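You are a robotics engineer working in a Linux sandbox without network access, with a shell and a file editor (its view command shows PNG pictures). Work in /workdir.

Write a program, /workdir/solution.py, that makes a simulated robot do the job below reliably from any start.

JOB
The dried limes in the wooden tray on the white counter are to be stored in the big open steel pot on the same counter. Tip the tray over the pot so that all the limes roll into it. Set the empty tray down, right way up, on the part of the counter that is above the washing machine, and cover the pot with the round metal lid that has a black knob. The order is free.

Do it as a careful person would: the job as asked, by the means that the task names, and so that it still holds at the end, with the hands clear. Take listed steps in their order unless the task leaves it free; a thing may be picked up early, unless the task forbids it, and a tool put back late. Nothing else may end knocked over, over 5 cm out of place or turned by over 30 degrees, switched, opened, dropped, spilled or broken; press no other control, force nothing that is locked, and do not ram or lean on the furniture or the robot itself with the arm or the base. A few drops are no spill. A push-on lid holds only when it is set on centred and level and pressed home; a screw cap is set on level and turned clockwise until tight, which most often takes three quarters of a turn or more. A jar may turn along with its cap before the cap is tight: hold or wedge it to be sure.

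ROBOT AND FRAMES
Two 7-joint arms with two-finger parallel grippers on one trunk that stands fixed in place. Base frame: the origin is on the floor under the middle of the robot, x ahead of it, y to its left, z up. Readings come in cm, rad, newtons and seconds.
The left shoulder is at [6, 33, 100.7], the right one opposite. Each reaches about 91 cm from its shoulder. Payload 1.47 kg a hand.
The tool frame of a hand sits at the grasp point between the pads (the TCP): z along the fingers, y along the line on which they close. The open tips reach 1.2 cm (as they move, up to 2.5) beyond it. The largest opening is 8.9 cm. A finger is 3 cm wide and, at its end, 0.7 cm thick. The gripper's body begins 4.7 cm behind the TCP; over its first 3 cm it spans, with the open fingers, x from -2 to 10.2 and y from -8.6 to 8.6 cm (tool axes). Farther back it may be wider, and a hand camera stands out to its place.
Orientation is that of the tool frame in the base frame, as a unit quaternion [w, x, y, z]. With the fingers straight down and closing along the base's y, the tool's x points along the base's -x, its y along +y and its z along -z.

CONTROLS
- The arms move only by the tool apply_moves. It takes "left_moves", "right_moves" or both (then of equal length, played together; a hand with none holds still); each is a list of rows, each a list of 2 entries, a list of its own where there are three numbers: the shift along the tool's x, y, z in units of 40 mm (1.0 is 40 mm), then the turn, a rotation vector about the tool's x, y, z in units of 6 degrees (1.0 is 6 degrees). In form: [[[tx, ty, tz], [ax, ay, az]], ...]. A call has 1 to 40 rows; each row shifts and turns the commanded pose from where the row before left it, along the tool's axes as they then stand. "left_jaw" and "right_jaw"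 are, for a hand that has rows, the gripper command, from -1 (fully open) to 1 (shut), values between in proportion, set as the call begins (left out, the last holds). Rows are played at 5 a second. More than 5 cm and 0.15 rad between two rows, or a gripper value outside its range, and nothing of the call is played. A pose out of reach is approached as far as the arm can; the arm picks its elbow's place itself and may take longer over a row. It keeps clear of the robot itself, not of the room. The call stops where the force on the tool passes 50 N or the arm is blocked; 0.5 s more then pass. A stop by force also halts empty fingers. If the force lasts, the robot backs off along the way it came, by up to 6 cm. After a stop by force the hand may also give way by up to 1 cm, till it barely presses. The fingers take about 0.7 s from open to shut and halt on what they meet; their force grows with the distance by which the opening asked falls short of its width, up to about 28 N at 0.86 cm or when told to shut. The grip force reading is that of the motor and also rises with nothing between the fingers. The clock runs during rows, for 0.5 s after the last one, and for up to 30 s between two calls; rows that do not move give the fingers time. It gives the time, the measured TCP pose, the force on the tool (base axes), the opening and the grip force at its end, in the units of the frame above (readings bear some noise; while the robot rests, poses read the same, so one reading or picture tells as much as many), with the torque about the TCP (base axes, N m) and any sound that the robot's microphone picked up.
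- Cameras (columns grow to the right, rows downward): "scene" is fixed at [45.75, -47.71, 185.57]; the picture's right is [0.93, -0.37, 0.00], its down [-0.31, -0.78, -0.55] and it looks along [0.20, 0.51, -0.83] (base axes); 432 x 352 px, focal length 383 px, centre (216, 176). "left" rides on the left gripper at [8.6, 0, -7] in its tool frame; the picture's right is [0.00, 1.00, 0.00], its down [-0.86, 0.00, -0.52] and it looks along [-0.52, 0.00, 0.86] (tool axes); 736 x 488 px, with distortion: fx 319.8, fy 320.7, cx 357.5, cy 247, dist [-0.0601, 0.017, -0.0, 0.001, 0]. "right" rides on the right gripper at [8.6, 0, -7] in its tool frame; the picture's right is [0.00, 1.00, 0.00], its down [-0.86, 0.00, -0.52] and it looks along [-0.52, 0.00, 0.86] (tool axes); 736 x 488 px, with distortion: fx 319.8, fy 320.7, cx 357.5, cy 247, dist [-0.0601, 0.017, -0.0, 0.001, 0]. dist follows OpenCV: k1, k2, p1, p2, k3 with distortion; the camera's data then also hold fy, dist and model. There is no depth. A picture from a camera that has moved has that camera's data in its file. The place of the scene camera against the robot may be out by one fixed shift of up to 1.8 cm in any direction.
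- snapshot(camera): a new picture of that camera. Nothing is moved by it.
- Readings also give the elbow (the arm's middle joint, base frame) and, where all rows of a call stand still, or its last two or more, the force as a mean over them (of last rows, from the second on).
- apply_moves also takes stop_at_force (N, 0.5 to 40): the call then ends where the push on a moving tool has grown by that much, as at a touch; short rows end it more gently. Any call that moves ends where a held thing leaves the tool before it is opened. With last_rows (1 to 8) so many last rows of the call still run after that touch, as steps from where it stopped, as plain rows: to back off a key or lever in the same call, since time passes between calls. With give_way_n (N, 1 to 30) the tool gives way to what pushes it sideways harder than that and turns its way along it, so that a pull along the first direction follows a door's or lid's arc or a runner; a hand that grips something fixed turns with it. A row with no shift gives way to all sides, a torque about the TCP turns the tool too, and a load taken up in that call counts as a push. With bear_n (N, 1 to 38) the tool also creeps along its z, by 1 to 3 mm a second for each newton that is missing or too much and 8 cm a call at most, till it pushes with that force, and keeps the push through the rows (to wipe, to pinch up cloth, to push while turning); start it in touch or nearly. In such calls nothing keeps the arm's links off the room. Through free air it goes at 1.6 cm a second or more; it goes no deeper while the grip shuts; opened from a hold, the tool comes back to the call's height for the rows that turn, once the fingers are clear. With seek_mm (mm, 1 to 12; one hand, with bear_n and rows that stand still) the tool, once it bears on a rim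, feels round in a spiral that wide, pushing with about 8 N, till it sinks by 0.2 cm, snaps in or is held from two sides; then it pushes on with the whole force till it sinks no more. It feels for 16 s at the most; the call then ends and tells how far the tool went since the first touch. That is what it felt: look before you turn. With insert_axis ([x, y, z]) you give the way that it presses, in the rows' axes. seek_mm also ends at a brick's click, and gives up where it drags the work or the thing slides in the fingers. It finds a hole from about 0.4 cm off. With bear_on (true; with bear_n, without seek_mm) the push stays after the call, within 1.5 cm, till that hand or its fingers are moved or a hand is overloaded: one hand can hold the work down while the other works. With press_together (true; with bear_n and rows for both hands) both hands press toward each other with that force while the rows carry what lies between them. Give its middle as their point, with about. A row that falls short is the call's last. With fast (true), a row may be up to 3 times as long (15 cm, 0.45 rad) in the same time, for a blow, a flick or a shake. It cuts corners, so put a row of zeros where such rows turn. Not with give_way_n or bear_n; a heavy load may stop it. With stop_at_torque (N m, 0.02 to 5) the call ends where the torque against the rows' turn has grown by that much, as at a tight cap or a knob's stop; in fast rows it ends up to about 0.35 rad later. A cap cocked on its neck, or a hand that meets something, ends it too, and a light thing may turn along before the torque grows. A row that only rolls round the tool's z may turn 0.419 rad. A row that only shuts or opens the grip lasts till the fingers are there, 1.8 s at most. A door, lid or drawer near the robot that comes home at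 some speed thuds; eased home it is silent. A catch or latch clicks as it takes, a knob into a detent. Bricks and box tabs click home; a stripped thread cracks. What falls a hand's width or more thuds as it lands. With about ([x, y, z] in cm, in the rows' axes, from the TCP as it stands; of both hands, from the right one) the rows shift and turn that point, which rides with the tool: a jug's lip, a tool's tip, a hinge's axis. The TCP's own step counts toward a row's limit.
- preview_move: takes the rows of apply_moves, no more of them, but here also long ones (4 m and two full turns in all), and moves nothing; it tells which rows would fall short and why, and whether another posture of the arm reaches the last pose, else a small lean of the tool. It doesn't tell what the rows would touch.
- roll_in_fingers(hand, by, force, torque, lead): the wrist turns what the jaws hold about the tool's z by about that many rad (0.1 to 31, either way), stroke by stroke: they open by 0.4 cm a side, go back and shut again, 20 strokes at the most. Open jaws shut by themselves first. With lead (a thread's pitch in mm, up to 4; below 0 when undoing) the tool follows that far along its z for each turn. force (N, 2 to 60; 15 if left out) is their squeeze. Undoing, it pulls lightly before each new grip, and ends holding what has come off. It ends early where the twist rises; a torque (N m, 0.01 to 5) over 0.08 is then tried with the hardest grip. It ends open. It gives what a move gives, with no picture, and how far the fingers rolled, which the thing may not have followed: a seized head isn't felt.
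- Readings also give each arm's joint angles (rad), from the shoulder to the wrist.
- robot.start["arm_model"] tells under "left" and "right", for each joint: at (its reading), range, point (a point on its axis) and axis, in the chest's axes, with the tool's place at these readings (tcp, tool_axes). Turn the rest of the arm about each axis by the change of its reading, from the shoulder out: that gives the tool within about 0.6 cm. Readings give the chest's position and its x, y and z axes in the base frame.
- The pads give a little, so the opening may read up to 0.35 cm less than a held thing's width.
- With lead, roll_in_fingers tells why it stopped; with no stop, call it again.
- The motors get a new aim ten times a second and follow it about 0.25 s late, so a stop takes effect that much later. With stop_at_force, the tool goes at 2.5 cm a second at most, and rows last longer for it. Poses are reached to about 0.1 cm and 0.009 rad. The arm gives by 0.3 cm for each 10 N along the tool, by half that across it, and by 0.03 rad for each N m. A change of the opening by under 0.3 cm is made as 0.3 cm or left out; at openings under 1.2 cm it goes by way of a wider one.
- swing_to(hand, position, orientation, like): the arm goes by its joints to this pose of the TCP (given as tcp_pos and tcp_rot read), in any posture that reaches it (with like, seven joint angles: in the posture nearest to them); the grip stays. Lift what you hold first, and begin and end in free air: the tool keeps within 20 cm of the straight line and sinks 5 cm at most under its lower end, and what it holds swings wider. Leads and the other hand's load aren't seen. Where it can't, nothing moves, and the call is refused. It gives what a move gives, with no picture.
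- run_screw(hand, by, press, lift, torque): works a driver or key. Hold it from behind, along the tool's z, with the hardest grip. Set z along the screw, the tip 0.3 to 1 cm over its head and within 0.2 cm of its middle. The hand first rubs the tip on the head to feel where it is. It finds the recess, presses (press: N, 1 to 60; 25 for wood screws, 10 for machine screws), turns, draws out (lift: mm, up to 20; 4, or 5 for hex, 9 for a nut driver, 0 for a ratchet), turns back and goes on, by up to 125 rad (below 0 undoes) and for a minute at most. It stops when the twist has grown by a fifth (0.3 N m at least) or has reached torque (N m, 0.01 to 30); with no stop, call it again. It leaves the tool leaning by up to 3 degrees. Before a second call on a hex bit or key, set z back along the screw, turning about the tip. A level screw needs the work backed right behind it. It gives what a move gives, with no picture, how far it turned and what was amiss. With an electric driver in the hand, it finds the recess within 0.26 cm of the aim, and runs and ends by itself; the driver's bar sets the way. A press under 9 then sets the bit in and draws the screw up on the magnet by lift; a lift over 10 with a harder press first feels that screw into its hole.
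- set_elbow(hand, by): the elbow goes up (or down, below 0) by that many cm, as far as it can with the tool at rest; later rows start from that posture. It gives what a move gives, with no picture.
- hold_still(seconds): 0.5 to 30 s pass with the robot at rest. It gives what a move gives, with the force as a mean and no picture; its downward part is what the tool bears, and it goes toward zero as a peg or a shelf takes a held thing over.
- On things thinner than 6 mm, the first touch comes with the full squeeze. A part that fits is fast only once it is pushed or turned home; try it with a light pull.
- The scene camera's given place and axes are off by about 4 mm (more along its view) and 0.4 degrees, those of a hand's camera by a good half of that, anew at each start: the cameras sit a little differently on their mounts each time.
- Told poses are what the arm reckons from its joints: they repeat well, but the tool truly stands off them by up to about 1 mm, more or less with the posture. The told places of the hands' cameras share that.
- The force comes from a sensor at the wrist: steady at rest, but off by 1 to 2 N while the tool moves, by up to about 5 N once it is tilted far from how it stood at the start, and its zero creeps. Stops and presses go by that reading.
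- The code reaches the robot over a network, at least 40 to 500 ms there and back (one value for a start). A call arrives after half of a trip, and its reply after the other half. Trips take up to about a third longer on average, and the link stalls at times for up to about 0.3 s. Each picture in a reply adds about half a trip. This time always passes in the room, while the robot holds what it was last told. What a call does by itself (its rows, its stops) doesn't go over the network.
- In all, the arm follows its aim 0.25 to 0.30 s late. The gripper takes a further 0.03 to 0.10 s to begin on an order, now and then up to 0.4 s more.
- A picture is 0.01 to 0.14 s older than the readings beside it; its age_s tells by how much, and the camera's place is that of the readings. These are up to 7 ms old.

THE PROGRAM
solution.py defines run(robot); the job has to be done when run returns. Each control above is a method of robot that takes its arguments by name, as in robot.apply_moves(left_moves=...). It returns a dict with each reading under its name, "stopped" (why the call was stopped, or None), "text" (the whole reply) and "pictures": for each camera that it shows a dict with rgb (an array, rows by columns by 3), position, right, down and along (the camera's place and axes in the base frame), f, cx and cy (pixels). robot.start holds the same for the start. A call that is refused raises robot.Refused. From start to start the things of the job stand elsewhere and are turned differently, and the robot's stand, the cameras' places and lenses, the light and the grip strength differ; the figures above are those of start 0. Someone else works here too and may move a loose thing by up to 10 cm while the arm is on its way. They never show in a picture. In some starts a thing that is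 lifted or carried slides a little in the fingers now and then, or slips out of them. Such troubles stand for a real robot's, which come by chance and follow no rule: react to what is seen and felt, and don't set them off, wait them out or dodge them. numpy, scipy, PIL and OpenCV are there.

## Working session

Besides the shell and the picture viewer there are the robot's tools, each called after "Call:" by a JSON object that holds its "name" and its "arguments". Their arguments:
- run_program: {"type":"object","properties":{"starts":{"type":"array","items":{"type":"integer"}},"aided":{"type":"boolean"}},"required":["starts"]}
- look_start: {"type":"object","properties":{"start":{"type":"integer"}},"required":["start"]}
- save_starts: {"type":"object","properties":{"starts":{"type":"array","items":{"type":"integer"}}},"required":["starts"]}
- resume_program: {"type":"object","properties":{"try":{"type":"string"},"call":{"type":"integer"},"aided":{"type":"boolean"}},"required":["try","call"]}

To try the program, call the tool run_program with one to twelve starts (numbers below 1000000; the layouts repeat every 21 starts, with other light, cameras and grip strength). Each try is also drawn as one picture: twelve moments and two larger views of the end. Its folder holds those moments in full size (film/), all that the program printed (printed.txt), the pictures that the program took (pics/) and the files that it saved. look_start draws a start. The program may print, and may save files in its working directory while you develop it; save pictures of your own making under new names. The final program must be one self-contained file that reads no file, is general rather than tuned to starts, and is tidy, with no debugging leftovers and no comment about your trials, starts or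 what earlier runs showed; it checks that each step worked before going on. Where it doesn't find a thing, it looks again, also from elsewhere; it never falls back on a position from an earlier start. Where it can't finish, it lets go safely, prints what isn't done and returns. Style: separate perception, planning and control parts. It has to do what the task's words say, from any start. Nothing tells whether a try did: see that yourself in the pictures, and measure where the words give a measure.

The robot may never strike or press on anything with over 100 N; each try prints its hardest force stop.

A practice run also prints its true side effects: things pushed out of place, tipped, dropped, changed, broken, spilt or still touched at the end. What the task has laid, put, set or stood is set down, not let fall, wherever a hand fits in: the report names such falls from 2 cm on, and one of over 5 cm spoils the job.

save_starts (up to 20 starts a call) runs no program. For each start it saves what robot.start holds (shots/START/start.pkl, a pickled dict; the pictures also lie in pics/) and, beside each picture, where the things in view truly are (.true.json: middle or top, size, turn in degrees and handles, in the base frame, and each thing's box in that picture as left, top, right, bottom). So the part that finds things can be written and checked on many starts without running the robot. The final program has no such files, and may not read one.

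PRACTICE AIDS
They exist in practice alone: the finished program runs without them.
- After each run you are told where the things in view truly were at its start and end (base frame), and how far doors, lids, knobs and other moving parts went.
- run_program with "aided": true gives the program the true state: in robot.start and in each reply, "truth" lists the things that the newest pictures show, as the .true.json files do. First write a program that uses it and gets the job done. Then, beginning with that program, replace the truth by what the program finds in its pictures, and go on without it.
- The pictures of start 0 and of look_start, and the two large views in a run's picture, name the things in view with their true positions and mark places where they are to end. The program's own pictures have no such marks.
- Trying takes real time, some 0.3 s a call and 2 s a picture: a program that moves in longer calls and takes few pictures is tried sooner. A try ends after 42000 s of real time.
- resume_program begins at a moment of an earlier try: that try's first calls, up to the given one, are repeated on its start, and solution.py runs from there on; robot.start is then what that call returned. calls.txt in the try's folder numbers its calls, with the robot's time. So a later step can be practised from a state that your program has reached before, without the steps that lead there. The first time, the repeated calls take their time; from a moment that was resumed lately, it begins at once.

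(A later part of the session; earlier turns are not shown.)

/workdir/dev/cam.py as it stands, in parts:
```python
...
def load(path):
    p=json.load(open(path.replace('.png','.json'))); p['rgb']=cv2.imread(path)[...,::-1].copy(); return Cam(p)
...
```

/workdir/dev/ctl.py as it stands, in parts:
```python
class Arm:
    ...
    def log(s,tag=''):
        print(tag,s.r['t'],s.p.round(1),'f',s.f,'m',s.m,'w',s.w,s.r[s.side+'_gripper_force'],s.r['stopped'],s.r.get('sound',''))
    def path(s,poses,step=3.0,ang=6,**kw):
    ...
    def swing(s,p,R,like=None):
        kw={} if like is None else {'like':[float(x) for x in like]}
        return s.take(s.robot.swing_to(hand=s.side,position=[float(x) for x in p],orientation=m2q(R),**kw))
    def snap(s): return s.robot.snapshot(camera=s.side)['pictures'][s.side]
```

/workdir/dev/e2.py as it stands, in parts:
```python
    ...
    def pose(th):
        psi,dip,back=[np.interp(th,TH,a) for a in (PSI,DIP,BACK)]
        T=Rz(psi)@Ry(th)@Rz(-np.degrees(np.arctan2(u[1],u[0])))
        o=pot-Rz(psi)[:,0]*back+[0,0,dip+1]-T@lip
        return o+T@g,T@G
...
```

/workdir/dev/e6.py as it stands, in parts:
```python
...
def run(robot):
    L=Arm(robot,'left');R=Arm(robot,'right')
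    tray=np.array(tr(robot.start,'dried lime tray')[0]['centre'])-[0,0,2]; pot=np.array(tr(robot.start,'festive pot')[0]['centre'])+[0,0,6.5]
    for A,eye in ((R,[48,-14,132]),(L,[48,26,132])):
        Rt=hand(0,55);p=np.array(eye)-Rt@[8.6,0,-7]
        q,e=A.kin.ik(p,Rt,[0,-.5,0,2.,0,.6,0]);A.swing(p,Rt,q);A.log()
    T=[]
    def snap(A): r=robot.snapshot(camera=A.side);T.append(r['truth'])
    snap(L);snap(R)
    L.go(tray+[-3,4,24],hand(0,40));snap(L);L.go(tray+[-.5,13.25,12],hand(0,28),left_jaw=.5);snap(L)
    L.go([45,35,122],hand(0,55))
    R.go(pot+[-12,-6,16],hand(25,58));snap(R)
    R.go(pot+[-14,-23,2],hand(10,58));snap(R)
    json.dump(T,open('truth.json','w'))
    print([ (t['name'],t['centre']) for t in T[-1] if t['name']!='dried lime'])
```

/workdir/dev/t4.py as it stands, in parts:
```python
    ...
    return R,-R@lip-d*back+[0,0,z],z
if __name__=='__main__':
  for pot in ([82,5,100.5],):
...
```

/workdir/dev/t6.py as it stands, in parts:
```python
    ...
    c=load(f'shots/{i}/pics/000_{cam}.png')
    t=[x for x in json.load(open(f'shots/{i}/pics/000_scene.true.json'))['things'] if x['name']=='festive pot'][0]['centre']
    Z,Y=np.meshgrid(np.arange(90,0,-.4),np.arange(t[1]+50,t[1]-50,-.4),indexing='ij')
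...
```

View /workdir/v/a.png

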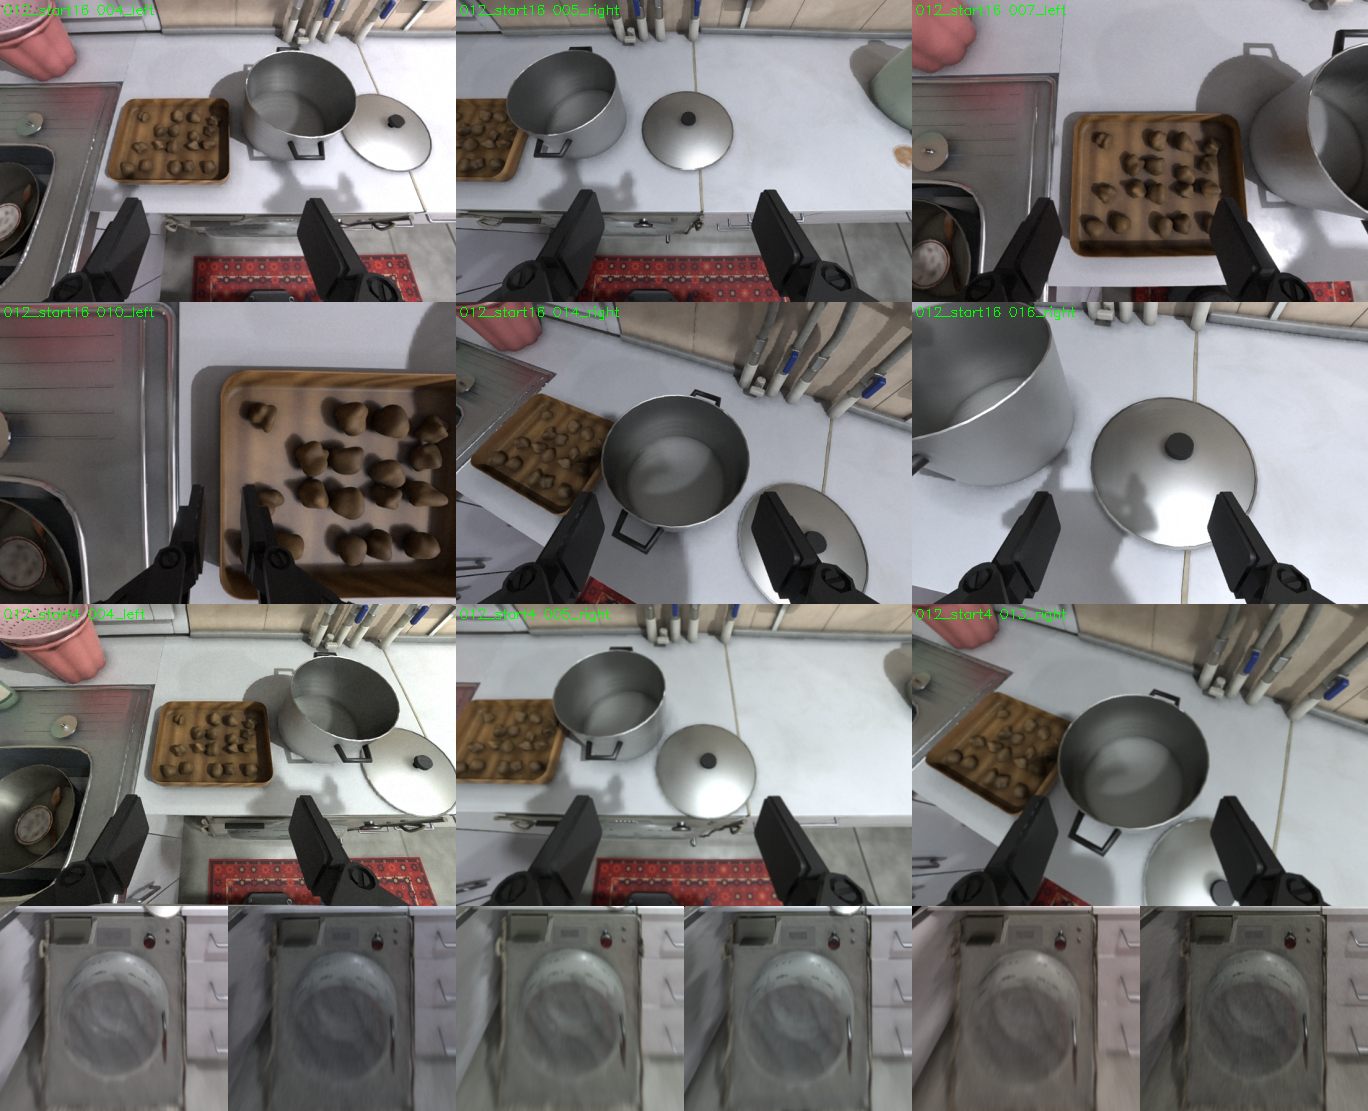

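```bash
mkdir -p /workdir/src && cd /workdir && cat > src/a_head.py <<'E'
"""Tip the dried limes into the steel pot, set the tray down above the washing machine and cover the pot.

Lengths are in cm, angles in degrees (joints in rad), and poses are 4 x 4 matrices in the base frame.
The file has four parts: perception, planning, control and the steps of the job.
"""
import itertools
from collections import namedtuple

import cv2
import numpy as np
from scipy.spatial.transform import Rotation

# Sizes of the things. Where they stand is found in the pictures.
COUNTER_Z = 87.5
COUNTER_DEPTH = 50.0
HEADROOM_Z = 138.0
WASHER_HALF_WIDTH = 30.5
WASHER_DOOR_RADIUS = 22.5
POT_RADIUS, POT_WALL, POT_HEIGHT = 11.5, 0.3, 13.0
POT_RIM_Z = COUNTER_Z + POT_HEIGHT
TRAY_HALF = np.array([11.0, 13.5])
TRAY_HEIGHT, TRAY_CORNER, TRAY_WALL, TRAY_FLARE = 4.0, 2.5, 0.32, 0.5
LID_RADIUS, LID_EDGE_HEIGHT = 11.85, 0.3
KNOB_RADIUS, KNOB_TOP, KNOB_THICKNESS = 1.62, 4.9, 1.0
LIME_RADIUS = 1.5

# The hand, in the tool frame.
FULL_OPENING = 8.87
CAMERA_PLACE = np.array([8.6, 0.0, -7.0])
CAMERA_AXES = np.array([[0.0, 1.0, 0.0], [-0.856, 0.0, -0.517], [-0.517, 0.0, 0.856]]).T
UP = np.array([0.0, 0.0, 1.0])


class Setback(Exception):
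    """A step did not work; the job looks again and goes on from what it sees."""


def turn(axis, degrees):
    matrix = np.eye(4)
    matrix[:3, :3] = Rotation.from_euler(axis, degrees, degrees=True).as_matrix()
    return matrix


def shift(x=0.0, y=0.0, z=0.0):
    matrix = np.eye(4)
    matrix[:3, 3] = x, y, z
    return matrix


def pose_of(position, axes):
    matrix = shift(*position)
    matrix[:3, :3] = axes
    return matrix


def inverse(pose):
    return pose_of(-pose[:3, :3].T @ pose[:3, 3], pose[:3, :3].T)


def apply(pose, points):
    return np.asarray(points, float) @ pose[:3, :3].T + pose[:3, 3]


def rotation_between(first, second):
    """Rotation vector (rad), in the first pose's axes, that leads to the second."""
    return Rotation.from_matrix(first[:3, :3].T @ second[:3, :3]).as_rotvec()


def bearing(vector):
    return np.degrees(np.arctan2(vector[1], vector[0]))


def yaw_of(pose):
    return bearing(pose[:2, 0])


def wrapped(degrees, period=360.0):
    return (degrees + period / 2) % period - period / 2


def circle(radius, z=0.0, count=90):
    angles = np.linspace(0, 2 * np.pi, count, endpoint=False)
    return np.column_stack([radius * np.cos(angles), radius * np.sin(angles), np.full(count, z)])


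def tray_ring(z, count=120):
    """Evenly spaced points round the tray's wall at a height, in the tray's frame."""
    arcs = circle(TRAY_CORNER, z, 64)[:, :2] @ turn("z", -360 / 128)[:2, :2]
    ring = arcs + np.sign(arcs) * (TRAY_HALF - TRAY_CORNER)
    ring = np.vstack([ring, ring[:1]])
    along = np.r_[0, np.cumsum(np.linalg.norm(np.diff(ring, axis=0), axis=1))]
    stations = np.linspace(0, along[-1], count, endpoint=False)
    ring = np.column_stack([np.interp(stations, along, ring[:, k]) for k in (0, 1)])
    return np.column_stack([ring * (1 - TRAY_FLARE * (1 - z / TRAY_HEIGHT) / TRAY_HALF), np.full(count, z)])


def box_points(x, y, z, count=2):
    return np.array(list(itertools.product(*(np.linspace(*span, count) for span in (x, y, z)))))


TRAY_RIM, TRAY_FOOT = tray_ring(TRAY_HEIGHT), tray_ring(0.2)

E
cat > src/b_see.py <<'E'

# ---------------------------------------------------------------------------------------------- perception

Fit = namedtuple("Fit", "values support seen")
Washer = namedtuple("Washer", "front middle")
SEARCH_X, SEARCH_Y = (45.0, 112.0), (-65.0, 70.0)


class View:
    """A picture from a hand's camera, with its geometry and a mask of what the fingers leave free."""

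    def __init__(self, picture, opening):
        self.position = np.array(picture["position"], float)
        axes = np.array([picture["right"], picture["down"], picture["along"]], float).T
        self.axes = Rotation.from_matrix(axes).as_matrix()
        self.focal = np.array([picture["f"], picture.get("fy", picture["f"])], float)
        self.centre = np.array([picture["cx"], picture["cy"]], float)
        self.distortion = np.array(picture.get("dist", [0.0] * 5), float)
        self.rgb = self._balanced(cv2.GaussianBlur(np.asarray(picture["rgb"], np.float32), (0, 0), 0.8))
        self.grey = np.log(self.rgb.mean(axis=2) + 10)
        red, green, blue = np.moveaxis(self.rgb, 2, 0)
        self.brown = np.minimum(red - green, green - blue) / (red + green + blue + 20)
        self.free = self._free_of_fingers(opening)

    @staticmethod
    def _balanced(rgb):
        """Takes out the colour cast and the brightness, going by the light and nearly grey surfaces."""
        pixels = rgb[::4, ::4].reshape(-1, 3)
        level = pixels.mean(axis=1)
        neutral = (np.ptp(pixels, axis=1) < 0.2 * level) & (pixels.max(axis=1) < 250) & (level > 25)
        if neutral.sum() < 200:
            return rgb
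        light = pixels[neutral & (level >= np.median(level[neutral]))]
        return (rgb * 190 / np.median(light, axis=0)).astype(np.float32)

    def _free_of_fingers(self, opening):
        free = np.ones(self.grey.shape, np.float32)
        free[-22:] = 0
        half, tip = opening / 2, 2.6 - 1.2 * (opening / FULL_OPENING) ** 2
        for side in (-1, 1):
            finger = np.vstack([box_points((-1.7, 1.7), (half - 0.15, half + 1.0), (tip - 4.5, tip)),
                                box_points((-1.0, 1.7), (half + 0.5, half + 2.2), (tip - 4.5, tip - 3.2))])
            link = np.vstack([finger[8:], box_points((-1.0, 1.7), (1.0, half + 5.0), (-4.5, -4.0))])
            for part in (finger, link):
                pixels = self._pixels((part * [1, side, 1] - CAMERA_PLACE) @ CAMERA_AXES)
                cv2.fillConvexPoly(free, cv2.convexHull(pixels.astype(np.int32)), 0)
        return free

    def _pixels(self, local):
        depth = np.maximum(local[..., 2], 1e-2)
        x, y = np.clip(local[..., 0] / depth, -3, 3), np.clip(local[..., 1] / depth, -3, 3)
        k1, k2, p1, p2, k3 = self.distortion
        r2 = np.minimum(x * x + y * y, 4)
        gain = 1 + k1 * r2 + k2 * r2 ** 2 + k3 * r2 ** 3
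        bent = [x * gain + 2 * p1 * x * y + p2 * (r2 + 2 * x * x), y * gain + p1 * (r2 + 2 * y * y) + 2 * p2 * x * y]
        return np.stack(bent, axis=-1) * self.focal + self.centre

    def project(self, points):
        return self._pixels((np.asarray(points, float) - self.position) @ self.axes)

    @staticmethod
    def read(image, pixels, border=cv2.BORDER_REPLICATE):
        pixels = np.atleast_2d(pixels[..., 0]).astype(np.float32), np.atleast_2d(pixels[..., 1]).astype(np.float32)
        return cv2.remap(image, *pixels, cv2.INTER_LINEAR, borderMode=border)

    def sample(self, image, points):
        return self.read(image, self.project(points))

    def sees(self, points):
        return self.read(self.free, self.project(points), cv2.BORDER_CONSTANT) > 0.99


class Grid:
    """Points on a plane: a level one at a height, or with upright=True the one at that x, over y and z."""

    def __init__(self, first, second, level, cell=0.4, upright=False):
        a, b = np.meshgrid(np.arange(*first, cell), np.arange(*second, cell), indexing="ij")
        c = np.full_like(a, level)
        self.points = np.stack([c, a, b] if upright else [a, b, c], axis=-1)
        self.cell = cell

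    def edges(self, view):
        """Edge directions as doubled angles, with a length near 1 at any clear edge."""
        grey = cv2.GaussianBlur(view.sample(view.grey, self.points), (0, 0), 0.7)
        first, second = np.gradient(grey, self.cell)
        seen = cv2.erode(view.sees(self.points).astype(np.uint8), np.ones((5, 5), np.uint8))
        return seen * (first + 1j * second) ** 2 / (first ** 2 + second ** 2 + 0.04 ** 2)

    def match(self, edges, points, normals):
        """For each cell, how much of an outline centred there lies on edges of the right direction."""
        half = int(np.abs(points).max() / self.cell) + 2
        kernel = np.zeros((2 * half + 1,) * 2, complex)
        cells = np.round(points / self.cell).astype(int) + half
        np.add.at(kernel, tuple(cells.T), (normals[:, 0] + 1j * normals[:, 1]) ** 2 / len(points))
        return sum(cv2.filter2D(part(edges).copy(), -1, part(kernel).copy(), borderType=cv2.BORDER_CONSTANT)
                   for part in (np.real, np.imag))

    def rings(self, view, radius):
        ring = circle(1.0, count=240)[:, :2]
        return self.match(self.edges(view), ring * radius, ring)

    def best(self, score):
        cell = np.unravel_index(np.argmax(score), score.shape)
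        return self.points[cell], score[cell]


def outward_normals(pixels):
    tangent = np.roll(pixels, -1, axis=0) - np.roll(pixels, 1, axis=0)
    normals = tangent[:, ::-1] * [1, -1] / (np.linalg.norm(tangent, axis=1, keepdims=True) + 1e-9)
    return normals * np.sign(np.sum(normals * (pixels - pixels.mean(axis=0))))


def silhouette(view, rings):
    """Of matching points on stacked rings, those that lie outermost in the picture, and the normals there."""
    pixels = view.project(rings)
    normals = outward_normals(pixels[0])
    outermost = np.argmax(np.sum(pixels * normals, axis=2), axis=0)
    return (outermost, np.arange(len(normals))), normals


def nearest_edges(view, channel, polarity, pixels, normals, span):
    """Offset (px) and strength of the best edge along each normal; polarity is the sign outward, 0 for either."""
    steps = np.arange(-span - 1, span + 1.1, 0.5)
    along = normals[:, ::-1] * [1, -1]
    line = pixels[:, None] + steps[None, :, None] * normals[:, None]
    profile = sum(view.read(channel, line + k * along[:, None]) for k in (-1.5, 0, 1.5)) / 3
    slope = np.gradient(profile, 0.5, axis=1)
    slope = slope * polarity if polarity else np.abs(slope)
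    peak = np.argmax((slope * np.exp(-0.5 * (steps / span) ** 2))[:, 1:-1], axis=1) + 1
    before, strength, after = (slope[np.arange(len(peak)), peak + k] for k in (-1, 0, 1))
    fine = np.clip(0.5 * (before - after) / np.minimum(before - 2 * strength + after, -1e-9), -1, 1)
    seen = view.read(view.free, line, cv2.BORDER_CONSTANT).min(axis=1) > 0.99
    return steps[peak] + 0.5 * fine, strength, seen


def fit_outline(view, rings_at, values, channel, polarity, clear_edge, spans=(6, 4, 3, 2, 2)):
    """Adjusts values until the silhouette of rings_at(values) lies on edges of the channel."""
    values = np.array(values, float)
    for span in spans:
        rings = rings_at(values)
        chosen, normals = silhouette(view, rings)
        pixels = view.project(rings[chosen])
        offsets, strength, seen = nearest_edges(view, channel, polarity, pixels, normals, span)
        slopes = np.column_stack([np.sum((view.project(rings_at(values + nudge)[chosen]) - pixels) * normals, axis=1)
                                  for nudge in np.eye(len(values)) * 0.01]) / 0.01
        trust = seen * np.clip(strength / clear_edge, 0, 1)
        step = np.zeros(len(values))
        for _ in range(6):
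            weight = trust / (1 + ((offsets - slopes @ step) / (0.4 * span)) ** 2)
            step = np.linalg.solve((slopes.T * weight) @ slopes + 0.5 * np.eye(len(values)),
                                   (slopes.T * weight) @ offsets)
        values += step
    agree = seen & (strength > 0.5 * clear_edge) & (np.abs(offsets - slopes @ step) < 1.6)
    return Fit(values, agree.sum() / max(seen.sum(), 1), seen.mean())


def find_pot(view):
    """Middle of the pot's rim, or None."""
    grid = Grid(SEARCH_X, SEARCH_Y, POT_RIM_Z)
    guess, score = grid.best(grid.rings(view, POT_RADIUS))
    if score < 0.45:
        return None
    fit = fit_outline(view, lambda v: circle(v[2], POT_RIM_Z)[None] + [v[0], v[1], 0],
                      [guess[0], guess[1], POT_RADIUS], view.grey, 0, 0.05)
    if fit.support < 0.55 or abs(fit.values[2] - POT_RADIUS) > 0.5:
        return None
    return np.array([fit.values[0], fit.values[1], POT_RIM_Z])


def knob_rings(pose):
    return apply(pose, [circle(KNOB_RADIUS - 0.07, KNOB_TOP, 40), circle(KNOB_RADIUS, KNOB_TOP - KNOB_THICKNESS, 40)])


def knob_contrast(view, grid):
    """How much darker than its whole surround each spot of a knob's size is."""
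    grey = view.sample(view.grey, grid.points)
    size = int(2.0 / grid.cell) | 1
    inner = cv2.dilate(grey, cv2.getStructuringElement(cv2.MORPH_ELLIPSE, (size, size)))
    cells = np.round(circle(4.6, count=12)[:, :2] / grid.cell).astype(int)
    around = np.sort([np.roll(grey, tuple(cell), axis=(0, 1)) for cell in cells], axis=0)[2]
    return (around - inner) * view.sees(grid.points)


def find_lid(view, rest_z):
    """Middle of the underside of the lid, if it lies level at that height with its knob up, or None."""
    grid = Grid(SEARCH_X, SEARCH_Y, rest_z + LID_EDGE_HEIGHT)
    darkness = knob_contrast(view, Grid(SEARCH_X, SEARCH_Y, rest_z + KNOB_TOP - 0.4))
    has_knob = np.clip(cv2.dilate(darkness.astype(np.float32), np.ones((5, 5), np.uint8)) / 0.5, 0, 1)
    guess, score = grid.best(grid.rings(view, LID_RADIUS) * has_knob)
    if score < 0.3:
        return None
    edge = fit_outline(view, lambda v: circle(v[2], rest_z + LID_EDGE_HEIGHT)[None] + [v[0], v[1], 0],
                       [guess[0], guess[1], LID_RADIUS], view.grey, 0, 0.05)
    knob = fit_outline(view, lambda v: knob_rings(shift(v[0], v[1], rest_z)), edge.values[:2], view.grey, 1, 0.1)
    if edge.support < 0.5 or knob.support < 0.6 or np.linalg.norm(knob.values - edge.values[:2]) > 0.9:
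        return None
    return np.array([*knob.values, rest_z])


def flat_tray(x, y, yaw):
    return shift(x, y, COUNTER_Z) @ turn("z", yaw)


def tray_rings(pose):
    return apply(pose, [TRAY_RIM, TRAY_FOOT])


def fit_tray(view, pose_at, values, spans):
    return fit_outline(view, lambda v: tray_rings(pose_at(v)), values, np.minimum(view.brown, 0.09), -1, 0.012, spans)


def find_tray(view):
    """Pose of the middle of the tray's underside, if it stands flat on the counter, or None."""
    grid = Grid(SEARCH_X, SEARCH_Y, COUNTER_Z + TRAY_HEIGHT - 0.5)
    wood = ((view.sample(view.brown, grid.points) > 0.035) & view.sees(grid.points)).astype(np.uint8)
    wood = cv2.morphologyEx(wood, cv2.MORPH_OPEN, np.ones((5, 5), np.uint8))
    _, labels, stats, _ = cv2.connectedComponentsWithStats(wood)
    best = None
    for label in np.flatnonzero(stats[1:, cv2.CC_STAT_AREA] * grid.cell ** 2 > 250) + 1:
        middle, _, angle = cv2.minAreaRect(grid.points[labels == label][:, :2].astype(np.float32))
        for yaw in (angle, angle - 90):
            fit = fit_tray(view, lambda v: flat_tray(*v), [*middle, wrapped(yaw, 180)], (20, 14, 9, 6, 4, 3, 3))
            if fit.seen > 0.55 and fit.support > 0.6 and (best is None or fit.support > best.support):
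                best = fit
    return None if best is None else flat_tray(*best.values)


def find_washer(view):
    """The x of the washing machine's front and the y of its middle, from its sides and round door, or None."""
    heights = np.arange(-30.0, 30.0, 0.5)
    sides = np.array([(side * WASHER_HALF_WIDTH, z) for side in (-1, 1) for z in heights])
    best, best_score = None, 0.5
    for front in np.arange(42.0, 72.0, 1.0):
        grid = Grid((-65.0, 75.0), (4.0, COUNTER_Z - 1), front, cell=0.7, upright=True)
        edges = grid.edges(view)
        ring = circle(1.0, count=200)[:, :2]
        score = (grid.match(edges, sides, np.tile([1.0, 0.0], (len(sides), 1)))
                 + grid.match(edges, ring * WASHER_DOOR_RADIUS, ring))
        middle, value = grid.best(score * (np.abs(grid.points[..., 2] - COUNTER_Z / 2) < 6))
        if value > best_score:
            best, best_score = Washer(front, middle[1]), value
    return best

E
cat > dev/tp.py <<'E'
import sys,glob,json,pickle,time
exec(open('src/a_head.py').read()+open('src/b_see.py').read())
def V(path,w=8.87):
    p=json.load(open(path.replace('.png','.json'))); p['rgb']=cv2.imread(path)[...,::-1].copy(); return View(p,w)
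def truth(i): return {x['name']:np.array(x['centre']) for x in json.load(open(f'shots/{i%21}/pics/000_scene.true.json'))['things']}
r=lambda a: None if a is None else np.round(a,2).tolist()
if __name__=='__main__':
    for d in sorted(glob.glob('runs/012_*')):
        T=truth(int(d.split('start')[1])); print(d)
        for k,f in enumerate(sorted(x for x in glob.glob(d+'/pics/*.png') if '000_' not in x)):
            t0=time.time();v=V(f,2.2 if k==3 else 8.87); p=find_pot(v); t=find_tray(v); l=find_lid(v,COUNTER_Z)
            print('  ',k,'pot',r(None if p is None else p[:2]-T['festive pot'][:2]),'tray',r(None if t is None else [*(t[:2,3]-T['dried lime tray'][:2]),yaw_of(t)]),'lid',r(None if l is None else l[:2]),r(find_lid(v,POT_RIM_Z)) or '')
    print(time.time()-t0)
    for i in range(20):
        o=[]
        for c in('right','left'):
            t0=time.time();w=find_washer(V(f'shots/{i}/pics/000_{c}.png')); o.append(r(None if w is None else np.array(w)-truth(i)['festive pot'][:2]))
        print(o,end=' ')
    print(time.time()-t0)
E
python3 dev/tp.py
```

```text
runs/012_start1
   0 pot [0.15, 0.39] tray [0.13, 0.4, -0.06] lid [66.72, -15.0] 
   1 pot [0.14, -0.04] tray [-0.08, -0.19, 0.7] lid [66.79, -15.65] 
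   2 pot None tray [0.23, 0.18, -0.2] lid None 
   3 pot None tray None lid None 
   4 pot [0.19, 0.08] tray None lid None 
   5 pot None tray None lid None 
runs/012_start14
   0 pot [-0.19, 0.35] tray [-0.21, 0.33, -0.16] lid [68.64, -21.44] 
   1 pot [0.37, 0.07] tray [0.11, 0.04, 0.05] lid [69.02, -22.17] 
   2 pot None tray [0.05, 0.24, -0.09] lid None 
   3 pot None tray None lid None 
   4 pot [0.21, -0.11] tray [0.29, 0.04, -0.11] lid None 
   5 pot None tray None lid None 
runs/012_start16
   0 pot [-0.73, -0.15] tray [-0.82, -0.2, -0.08] lid [74.32, -16.89] 
   1 pot [-0.12, 0.09] tray None lid [74.75, -16.77] 
   2 pot None tray [-0.52, -0.07, -0.1] lid None 
   3 pot None tray None lid None 
   4 pot [-0.32, 0.01] tray [-0.31, 0.27, -0.05] lid None 
   5 pot None tray None lid [74.75, -16.95] 
runs/012_start4
   0 pot None tray [-0.31, 0.02, -0.28] lid [64.6, -20.02] 
   1 pot [0.67, 0.2] tray [0.29, 0.36, -0.53] lid [64.99, -20.89] 
   2 pot None tray None lid None 
   3 pot None tray None lid None 
   4 pot [0.21, -0.2] tray [0.19, 0.85, -0.29] lid None 
   5 pot None tray None lid [64.82, -20.8] 
runs/012_start5
   0 pot [0.18, 0.09] tray [-0.1, 0.28, 0.08] lid [71.87, -16.7] 
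   1 pot [0.21, -0.13] tray [-0.03, -0.32, -0.26] lid [71.76, -17.16] 
   2 pot None tray [0.03, 0.11, 0.23] lid None 
   3 pot None tray None lid None 
   4 pot [0.05, -0.14] tray [0.14, 0.03, -0.07] lid None 
   5 pot None tray None lid None 
runs/012_start7
   0 pot [0.52, -0.51] tray [0.09, -0.17, 0.03] lid [76.6, -17.7] 
   1 pot [-0.03, -0.56] tray [0.16, -0.71, -0.21] lid [76.04, -17.29] 
   2 pot None tray [0.18, -0.25, 0.06] lid None 
   3 pot None tray None lid None 
   4 pot None tray None lid None 
   5 pot None tray None lid [76.16, -17.21] 
0.08892607688903809
[[-25.0, -0.7], [-24.0, 0.0]] [[-25.0, -0.7], [-24.0, -1.4]] [[-25.0, 0.0], [-24.0, -0.7]] [[-24.0, -1.3], [-24.0, -0.6]] [[-25.0, -0.6], [-24.0, -0.6]] [[-25.0, 0.0], [-25.0, 0.0]] [[-25.0, -1.5], [-24.0, 1.3]] [[-24.0, -1.4], [-24.0, 0.0]] [[-25.0, -1.4], [-25.0, 0.0]] [[-23.0, -1.5], [-25.0, -0.1]] [[-25.0, -0.7], [-25.0, 0.0]] [[-27.0, 1.5], [-24.0, -0.6]] [[-25.0, -1.4], [-25.0, 0.7]] [[-25.0, -0.7], [-25.0, 0.7]] [[-24.0, -1.3], [-24.0, 0.1]] [[-25.0, -0.7], [-24.0, -0.7]] [[-23.0, -1.5], [-24.0, -0.1]] [[-25.0, 0.0], [-24.0, 0.0]] [[-25.0, -1.4], [-23.0, -2.1]] [[-25.0, 0.0], [-24.0, 0.0]] 0.2781491279602051
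```

```bash
cd /workdir; ls; ls dev src runs; cat src/a_head.py
```

```text
dev
pics
runs
shots
solution.py
src
start0
v
dev:
cam.py
ctl.py
e1.py
e2.py
e3.py
e4.py
e5.py
e6.py
kin.py
mont.py
t1.py
t2.py
t3.py
t4.py
t5.py
t6.py
tp.py

runs:
002_start0
003_start3
004_start0
005_start0
006_start0
006_start1
007_start0
008_start0
009_start0
010_start0
011_start1
011_start2
011_start3
012_start1
012_start14
012_start16
012_start4
012_start5
012_start7

src:
a_head.py
b_see.py
"""Tip the dried limes into the steel pot, set the tray down above the washing machine and cover the pot.

Lengths are in cm, angles in degrees (joints in rad), and poses are 4 x 4 matrices in the base frame.
The file has four parts: perception, planning, control and the steps of the job.
"""
import itertools
from collections import namedtuple

import cv2
import numpy as np
from scipy.spatial.transform import Rotation

# Sizes of the things. Where they stand is found in the pictures.
COUNTER_Z = 87.5
COUNTER_DEPTH = 50.0
HEADROOM_Z = 138.0
WASHER_HALF_WIDTH = 30.5
WASHER_DOOR_RADIUS = 22.5
POT_RADIUS, POT_WALL, POT_HEIGHT = 11.5, 0.3, 13.0
POT_RIM_Z = COUNTER_Z + POT_HEIGHT
TRAY_HALF = np.array([11.0, 13.5])
TRAY_HEIGHT, TRAY_CORNER, TRAY_WALL, TRAY_FLARE = 4.0, 2.5, 0.32, 0.5
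LID_RADIUS, LID_EDGE_HEIGHT = 11.85, 0.3
KNOB_RADIUS, KNOB_TOP, KNOB_THICKNESS = 1.62, 4.9, 1.0
LIME_RADIUS = 1.5

# The hand, in the tool frame.
FULL_OPENING = 8.87
CAMERA_PLACE = np.array([8.6, 0.0, -7.0])
CAMERA_AXES = np.array([[0.0, 1.0, 0.0], [-0.856, 0.0, -0.517], [-0.517, 0.0, 0.856]]).T
UP = np.array([0.0, 0.0, 1.0])


class Setback(Exception):
    """A step did not work; the job looks again and goes on from what it sees."""


def turn(axis, degrees):
    matrix = np.eye(4)
    matrix[:3, :3] = Rotation.from_euler(axis, degrees, degrees=True).as_matrix()
    return matrix


def shift(x=0.0, y=0.0, z=0.0):
    matrix = np.eye(4)
    matrix[:3, 3] = x, y, z
    return matrix


def pose_of(position, axes):
    matrix = shift(*position)
    matrix[:3, :3] = axes
    return matrix


def inverse(pose):
    return pose_of(-pose[:3, :3].T @ pose[:3, 3], pose[:3, :3].T)


def apply(pose, points):
    return np.asarray(points, float) @ pose[:3, :3].T + pose[:3, 3]


def rotation_between(first, second):
    """Rotation vector (rad), in the first pose's axes, that leads to the second."""
    return Rotation.from_matrix(first[:3, :3].T @ second[:3, :3]).as_rotvec()


def bearing(vector):
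    return np.degrees(np.arctan2(vector[1], vector[0]))


def yaw_of(pose):
    return bearing(pose[:2, 0])


def wrapped(degrees, period=360.0):
    return (degrees + period / 2) % period - period / 2


def circle(radius, z=0.0, count=90):
    angles = np.linspace(0, 2 * np.pi, count, endpoint=False)
    return np.column_stack([radius * np.cos(angles), radius * np.sin(angles), np.full(count, z)])


def tray_ring(z, count=120):
    """Evenly spaced points round the tray's wall at a height, in the tray's frame."""
    arcs = circle(TRAY_CORNER, z, 64)[:, :2] @ turn("z", -360 / 128)[:2, :2]
    ring = arcs + np.sign(arcs) * (TRAY_HALF - TRAY_CORNER)
    ring = np.vstack([ring, ring[:1]])
    along = np.r_[0, np.cumsum(np.linalg.norm(np.diff(ring, axis=0), axis=1))]
    stations = np.linspace(0, along[-1], count, endpoint=False)
    ring = np.column_stack([np.interp(stations, along, ring[:, k]) for k in (0, 1)])
    return np.column_stack([ring * (1 - TRAY_FLARE * (1 - z / TRAY_HEIGHT) / TRAY_HALF), np.full(count, z)])


def box_points(x, y, z, count=2):
    return np.array(list(itertools.product(*(np.linspace(*span, count) for span in (x, y, z)))))


TRAY_RIM, TRAY_FOOT = tray_ring(TRAY_HEIGHT), tray_ring(0.2)
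```

```bash
cd /workdir; cat src/b_see.py
```

```text
# ---------------------------------------------------------------------------------------------- perception

Fit = namedtuple("Fit", "values support seen")
Washer = namedtuple("Washer", "front middle")
SEARCH_X, SEARCH_Y = (45.0, 112.0), (-65.0, 70.0)


class View:
    """A picture from a hand's camera, with its geometry and a mask of what the fingers leave free."""

    def __init__(self, picture, opening):
        self.position = np.array(picture["position"], float)
        axes = np.array([picture["right"], picture["down"], picture["along"]], float).T
        self.axes = Rotation.from_matrix(axes).as_matrix()
        self.focal = np.array([picture["f"], picture.get("fy", picture["f"])], float)
        self.centre = np.array([picture["cx"], picture["cy"]], float)
        self.distortion = np.array(picture.get("dist", [0.0] * 5), float)
        self.rgb = self._balanced(cv2.GaussianBlur(np.asarray(picture["rgb"], np.float32), (0, 0), 0.8))
        self.grey = np.log(self.rgb.mean(axis=2) + 10)
        red, green, blue = np.moveaxis(self.rgb, 2, 0)
        self.brown = np.minimum(red - green, green - blue) / (red + green + blue + 20)
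        self.free = self._free_of_fingers(opening)

    @staticmethod
    def _balanced(rgb):
        """Takes out the colour cast and the brightness, going by the light and nearly grey surfaces."""
        pixels = rgb[::4, ::4].reshape(-1, 3)
        level = pixels.mean(axis=1)
        neutral = (np.ptp(pixels, axis=1) < 0.2 * level) & (pixels.max(axis=1) < 250) & (level > 25)
        if neutral.sum() < 200:
            return rgb
        light = pixels[neutral & (level >= np.median(level[neutral]))]
        return (rgb * 190 / np.median(light, axis=0)).astype(np.float32)

    def _free_of_fingers(self, opening):
        free = np.ones(self.grey.shape, np.float32)
        free[-22:] = 0
        half, tip = opening / 2, 2.6 - 1.2 * (opening / FULL_OPENING) ** 2
        for side in (-1, 1):
            finger = np.vstack([box_points((-1.7, 1.7), (half - 0.15, half + 1.0), (tip - 4.5, tip)),
                                box_points((-1.0, 1.7), (half + 0.5, half + 2.2), (tip - 4.5, tip - 3.2))])
            link = np.vstack([finger[8:], box_points((-1.0, 1.7), (1.0, half + 5.0), (-4.5, -4.0))])
            for part in (finger, link):
                pixels = self._pixels((part * [1, side, 1] - CAMERA_PLACE) @ CAMERA_AXES)
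                cv2.fillConvexPoly(free, cv2.convexHull(pixels.astype(np.int32)), 0)
        return free

    def _pixels(self, local):
        depth = np.maximum(local[..., 2], 1e-2)
        x, y = np.clip(local[..., 0] / depth, -3, 3), np.clip(local[..., 1] / depth, -3, 3)
        k1, k2, p1, p2, k3 = self.distortion
        r2 = np.minimum(x * x + y * y, 4)
        gain = 1 + k1 * r2 + k2 * r2 ** 2 + k3 * r2 ** 3
        bent = [x * gain + 2 * p1 * x * y + p2 * (r2 + 2 * x * x), y * gain + p1 * (r2 + 2 * y * y) + 2 * p2 * x * y]
        return np.stack(bent, axis=-1) * self.focal + self.centre

    def project(self, points):
        return self._pixels((np.asarray(points, float) - self.position) @ self.axes)

    @staticmethod
    def read(image, pixels, border=cv2.BORDER_REPLICATE):
        pixels = np.atleast_2d(pixels[..., 0]).astype(np.float32), np.atleast_2d(pixels[..., 1]).astype(np.float32)
        return cv2.remap(image, *pixels, cv2.INTER_LINEAR, borderMode=border)

    def sample(self, image, points):
        return self.read(image, self.project(points))

    def sees(self, points):
        return self.read(self.free, self.project(points), cv2.BORDER_CONSTANT) > 0.99


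class Grid:
    """Points on a plane: a level one at a height, or with upright=True the one at that x, over y and z."""

    def __init__(self, first, second, level, cell=0.4, upright=False):
        a, b = np.meshgrid(np.arange(*first, cell), np.arange(*second, cell), indexing="ij")
        c = np.full_like(a, level)
        self.points = np.stack([c, a, b] if upright else [a, b, c], axis=-1)
        self.cell = cell

    def edges(self, view):
        """Edge directions as doubled angles, with a length near 1 at any clear edge."""
        grey = cv2.GaussianBlur(view.sample(view.grey, self.points), (0, 0), 0.7)
        first, second = np.gradient(grey, self.cell)
        seen = cv2.erode(view.sees(self.points).astype(np.uint8), np.ones((5, 5), np.uint8))
        return seen * (first + 1j * second) ** 2 / (first ** 2 + second ** 2 + 0.04 ** 2)

    def match(self, edges, points, normals):
        """For each cell, how much of an outline centred there lies on edges of the right direction."""
        half = int(np.abs(points).max() / self.cell) + 2
        kernel = np.zeros((2 * half + 1,) * 2, complex)
        cells = np.round(points / self.cell).astype(int) + half
        np.add.at(kernel, tuple(cells.T), (normals[:, 0] + 1j * normals[:, 1]) ** 2 / len(points))
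        return sum(cv2.filter2D(part(edges).copy(), -1, part(kernel).copy(), borderType=cv2.BORDER_CONSTANT)
                   for part in (np.real, np.imag))

    def rings(self, view, radius):
        ring = circle(1.0, count=240)[:, :2]
        return self.match(self.edges(view), ring * radius, ring)

    def best(self, score):
        cell = np.unravel_index(np.argmax(score), score.shape)
        return self.points[cell], score[cell]


def outward_normals(pixels):
    tangent = np.roll(pixels, -1, axis=0) - np.roll(pixels, 1, axis=0)
    normals = tangent[:, ::-1] * [1, -1] / (np.linalg.norm(tangent, axis=1, keepdims=True) + 1e-9)
    return normals * np.sign(np.sum(normals * (pixels - pixels.mean(axis=0))))


def silhouette(view, rings):
    """Of matching points on stacked rings, those that lie outermost in the picture, and the normals there."""
    pixels = view.project(rings)
    normals = outward_normals(pixels[0])
    outermost = np.argmax(np.sum(pixels * normals, axis=2), axis=0)
    return (outermost, np.arange(len(normals))), normals


def nearest_edges(view, channel, polarity, pixels, normals, span):
    """Offset (px) and strength of the best edge along each normal; polarity is the sign outward, 0 for either."""
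    steps = np.arange(-span - 1, span + 1.1, 0.5)
    along = normals[:, ::-1] * [1, -1]
    line = pixels[:, None] + steps[None, :, None] * normals[:, None]
    profile = sum(view.read(channel, line + k * along[:, None]) for k in (-1.5, 0, 1.5)) / 3
    slope = np.gradient(profile, 0.5, axis=1)
    slope = slope * polarity if polarity else np.abs(slope)
    peak = np.argmax((slope * np.exp(-0.5 * (steps / span) ** 2))[:, 1:-1], axis=1) + 1
    before, strength, after = (slope[np.arange(len(peak)), peak + k] for k in (-1, 0, 1))
    fine = np.clip(0.5 * (before - after) / np.minimum(before - 2 * strength + after, -1e-9), -1, 1)
    seen = view.read(view.free, line, cv2.BORDER_CONSTANT).min(axis=1) > 0.99
    return steps[peak] + 0.5 * fine, strength, seen


def fit_outline(view, rings_at, values, channel, polarity, clear_edge, spans=(6, 4, 3, 2, 2)):
    """Adjusts values until the silhouette of rings_at(values) lies on edges of the channel."""
    values = np.array(values, float)
    for span in spans:
        rings = rings_at(values)
        chosen, normals = silhouette(view, rings)
        pixels = view.project(rings[chosen])
        offsets, strength, seen = nearest_edges(view, channel, polarity, pixels, normals, span)
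        slopes = np.column_stack([np.sum((view.project(rings_at(values + nudge)[chosen]) - pixels) * normals, axis=1)
                                  for nudge in np.eye(len(values)) * 0.01]) / 0.01
        trust = seen * np.clip(strength / clear_edge, 0, 1)
        step = np.zeros(len(values))
        for _ in range(6):
            weight = trust / (1 + ((offsets - slopes @ step) / (0.4 * span)) ** 2)
            step = np.linalg.solve((slopes.T * weight) @ slopes + 0.5 * np.eye(len(values)),
                                   (slopes.T * weight) @ offsets)
        values += step
    agree = seen & (strength > 0.5 * clear_edge) & (np.abs(offsets - slopes @ step) < 1.6)
    return Fit(values, agree.sum() / max(seen.sum(), 1), seen.mean())


def find_pot(view):
    """Middle of the pot's rim, or None."""
    grid = Grid(SEARCH_X, SEARCH_Y, POT_RIM_Z)
    guess, score = grid.best(grid.rings(view, POT_RADIUS))
    if score < 0.45:
        return None
    fit = fit_outline(view, lambda v: circle(v[2], POT_RIM_Z)[None] + [v[0], v[1], 0],
                      [guess[0], guess[1], POT_RADIUS], view.grey, 0, 0.05)
    if fit.support < 0.55 or abs(fit.values[2] - POT_RADIUS) > 0.5:
        return None
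    return np.array([fit.values[0], fit.values[1], POT_RIM_Z])


def knob_rings(pose):
    return apply(pose, [circle(KNOB_RADIUS - 0.07, KNOB_TOP, 40), circle(KNOB_RADIUS, KNOB_TOP - KNOB_THICKNESS, 40)])


def knob_contrast(view, grid):
    """How much darker than its whole surround each spot of a knob's size is."""
    grey = view.sample(view.grey, grid.points)
    size = int(2.0 / grid.cell) | 1
    inner = cv2.dilate(grey, cv2.getStructuringElement(cv2.MORPH_ELLIPSE, (size, size)))
    cells = np.round(circle(4.6, count=12)[:, :2] / grid.cell).astype(int)
    around = np.sort([np.roll(grey, tuple(cell), axis=(0, 1)) for cell in cells], axis=0)[2]
    return (around - inner) * view.sees(grid.points)


def find_lid(view, rest_z):
    """Middle of the underside of the lid, if it lies level at that height with its knob up, or None."""
    grid = Grid(SEARCH_X, SEARCH_Y, rest_z + LID_EDGE_HEIGHT)
    darkness = knob_contrast(view, Grid(SEARCH_X, SEARCH_Y, rest_z + KNOB_TOP - 0.4))
    has_knob = np.clip(cv2.dilate(darkness.astype(np.float32), np.ones((5, 5), np.uint8)) / 0.5, 0, 1)
    guess, score = grid.best(grid.rings(view, LID_RADIUS) * has_knob)
    if score < 0.3:
        return None
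    edge = fit_outline(view, lambda v: circle(v[2], rest_z + LID_EDGE_HEIGHT)[None] + [v[0], v[1], 0],
                       [guess[0], guess[1], LID_RADIUS], view.grey, 0, 0.05)
    knob = fit_outline(view, lambda v: knob_rings(shift(v[0], v[1], rest_z)), edge.values[:2], view.grey, 1, 0.1)
    if edge.support < 0.5 or knob.support < 0.6 or np.linalg.norm(knob.values - edge.values[:2]) > 0.9:
        return None
    return np.array([*knob.values, rest_z])


def flat_tray(x, y, yaw):
    return shift(x, y, COUNTER_Z) @ turn("z", yaw)


def tray_rings(pose):
    return apply(pose, [TRAY_RIM, TRAY_FOOT])


def fit_tray(view, pose_at, values, spans):
    return fit_outline(view, lambda v: tray_rings(pose_at(v)), values, np.minimum(view.brown, 0.09), -1, 0.012, spans)


def find_tray(view):
    """Pose of the middle of the tray's underside, if it stands flat on the counter, or None."""
    grid = Grid(SEARCH_X, SEARCH_Y, COUNTER_Z + TRAY_HEIGHT - 0.5)
    wood = ((view.sample(view.brown, grid.points) > 0.035) & view.sees(grid.points)).astype(np.uint8)
    wood = cv2.morphologyEx(wood, cv2.MORPH_OPEN, np.ones((5, 5), np.uint8))
    _, labels, stats, _ = cv2.connectedComponentsWithStats(wood)
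    best = None
    for label in np.flatnonzero(stats[1:, cv2.CC_STAT_AREA] * grid.cell ** 2 > 250) + 1:
        middle, _, angle = cv2.minAreaRect(grid.points[labels == label][:, :2].astype(np.float32))
        for yaw in (angle, angle - 90):
            fit = fit_tray(view, lambda v: flat_tray(*v), [*middle, wrapped(yaw, 180)], (20, 14, 9, 6, 4, 3, 3))
            if fit.seen > 0.55 and fit.support > 0.6 and (best is None or fit.support > best.support):
                best = fit
    return None if best is None else flat_tray(*best.values)


def find_washer(view):
    """The x of the washing machine's front and the y of its middle, from its sides and round door, or None."""
    heights = np.arange(-30.0, 30.0, 0.5)
    sides = np.array([(side * WASHER_HALF_WIDTH, z) for side in (-1, 1) for z in heights])
    best, best_score = None, 0.5
    for front in np.arange(42.0, 72.0, 1.0):
        grid = Grid((-65.0, 75.0), (4.0, COUNTER_Z - 1), front, cell=0.7, upright=True)
        edges = grid.edges(view)
        ring = circle(1.0, count=200)[:, :2]
        score = (grid.match(edges, sides, np.tile([1.0, 0.0], (len(sides), 1)))
                 + grid.match(edges, ring * WASHER_DOOR_RADIUS, ring))
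        middle, value = grid.best(score * (np.abs(grid.points[..., 2] - COUNTER_Z / 2) < 6))
        if value > best_score:
            best, best_score = Washer(front, middle[1]), value
    return best
```

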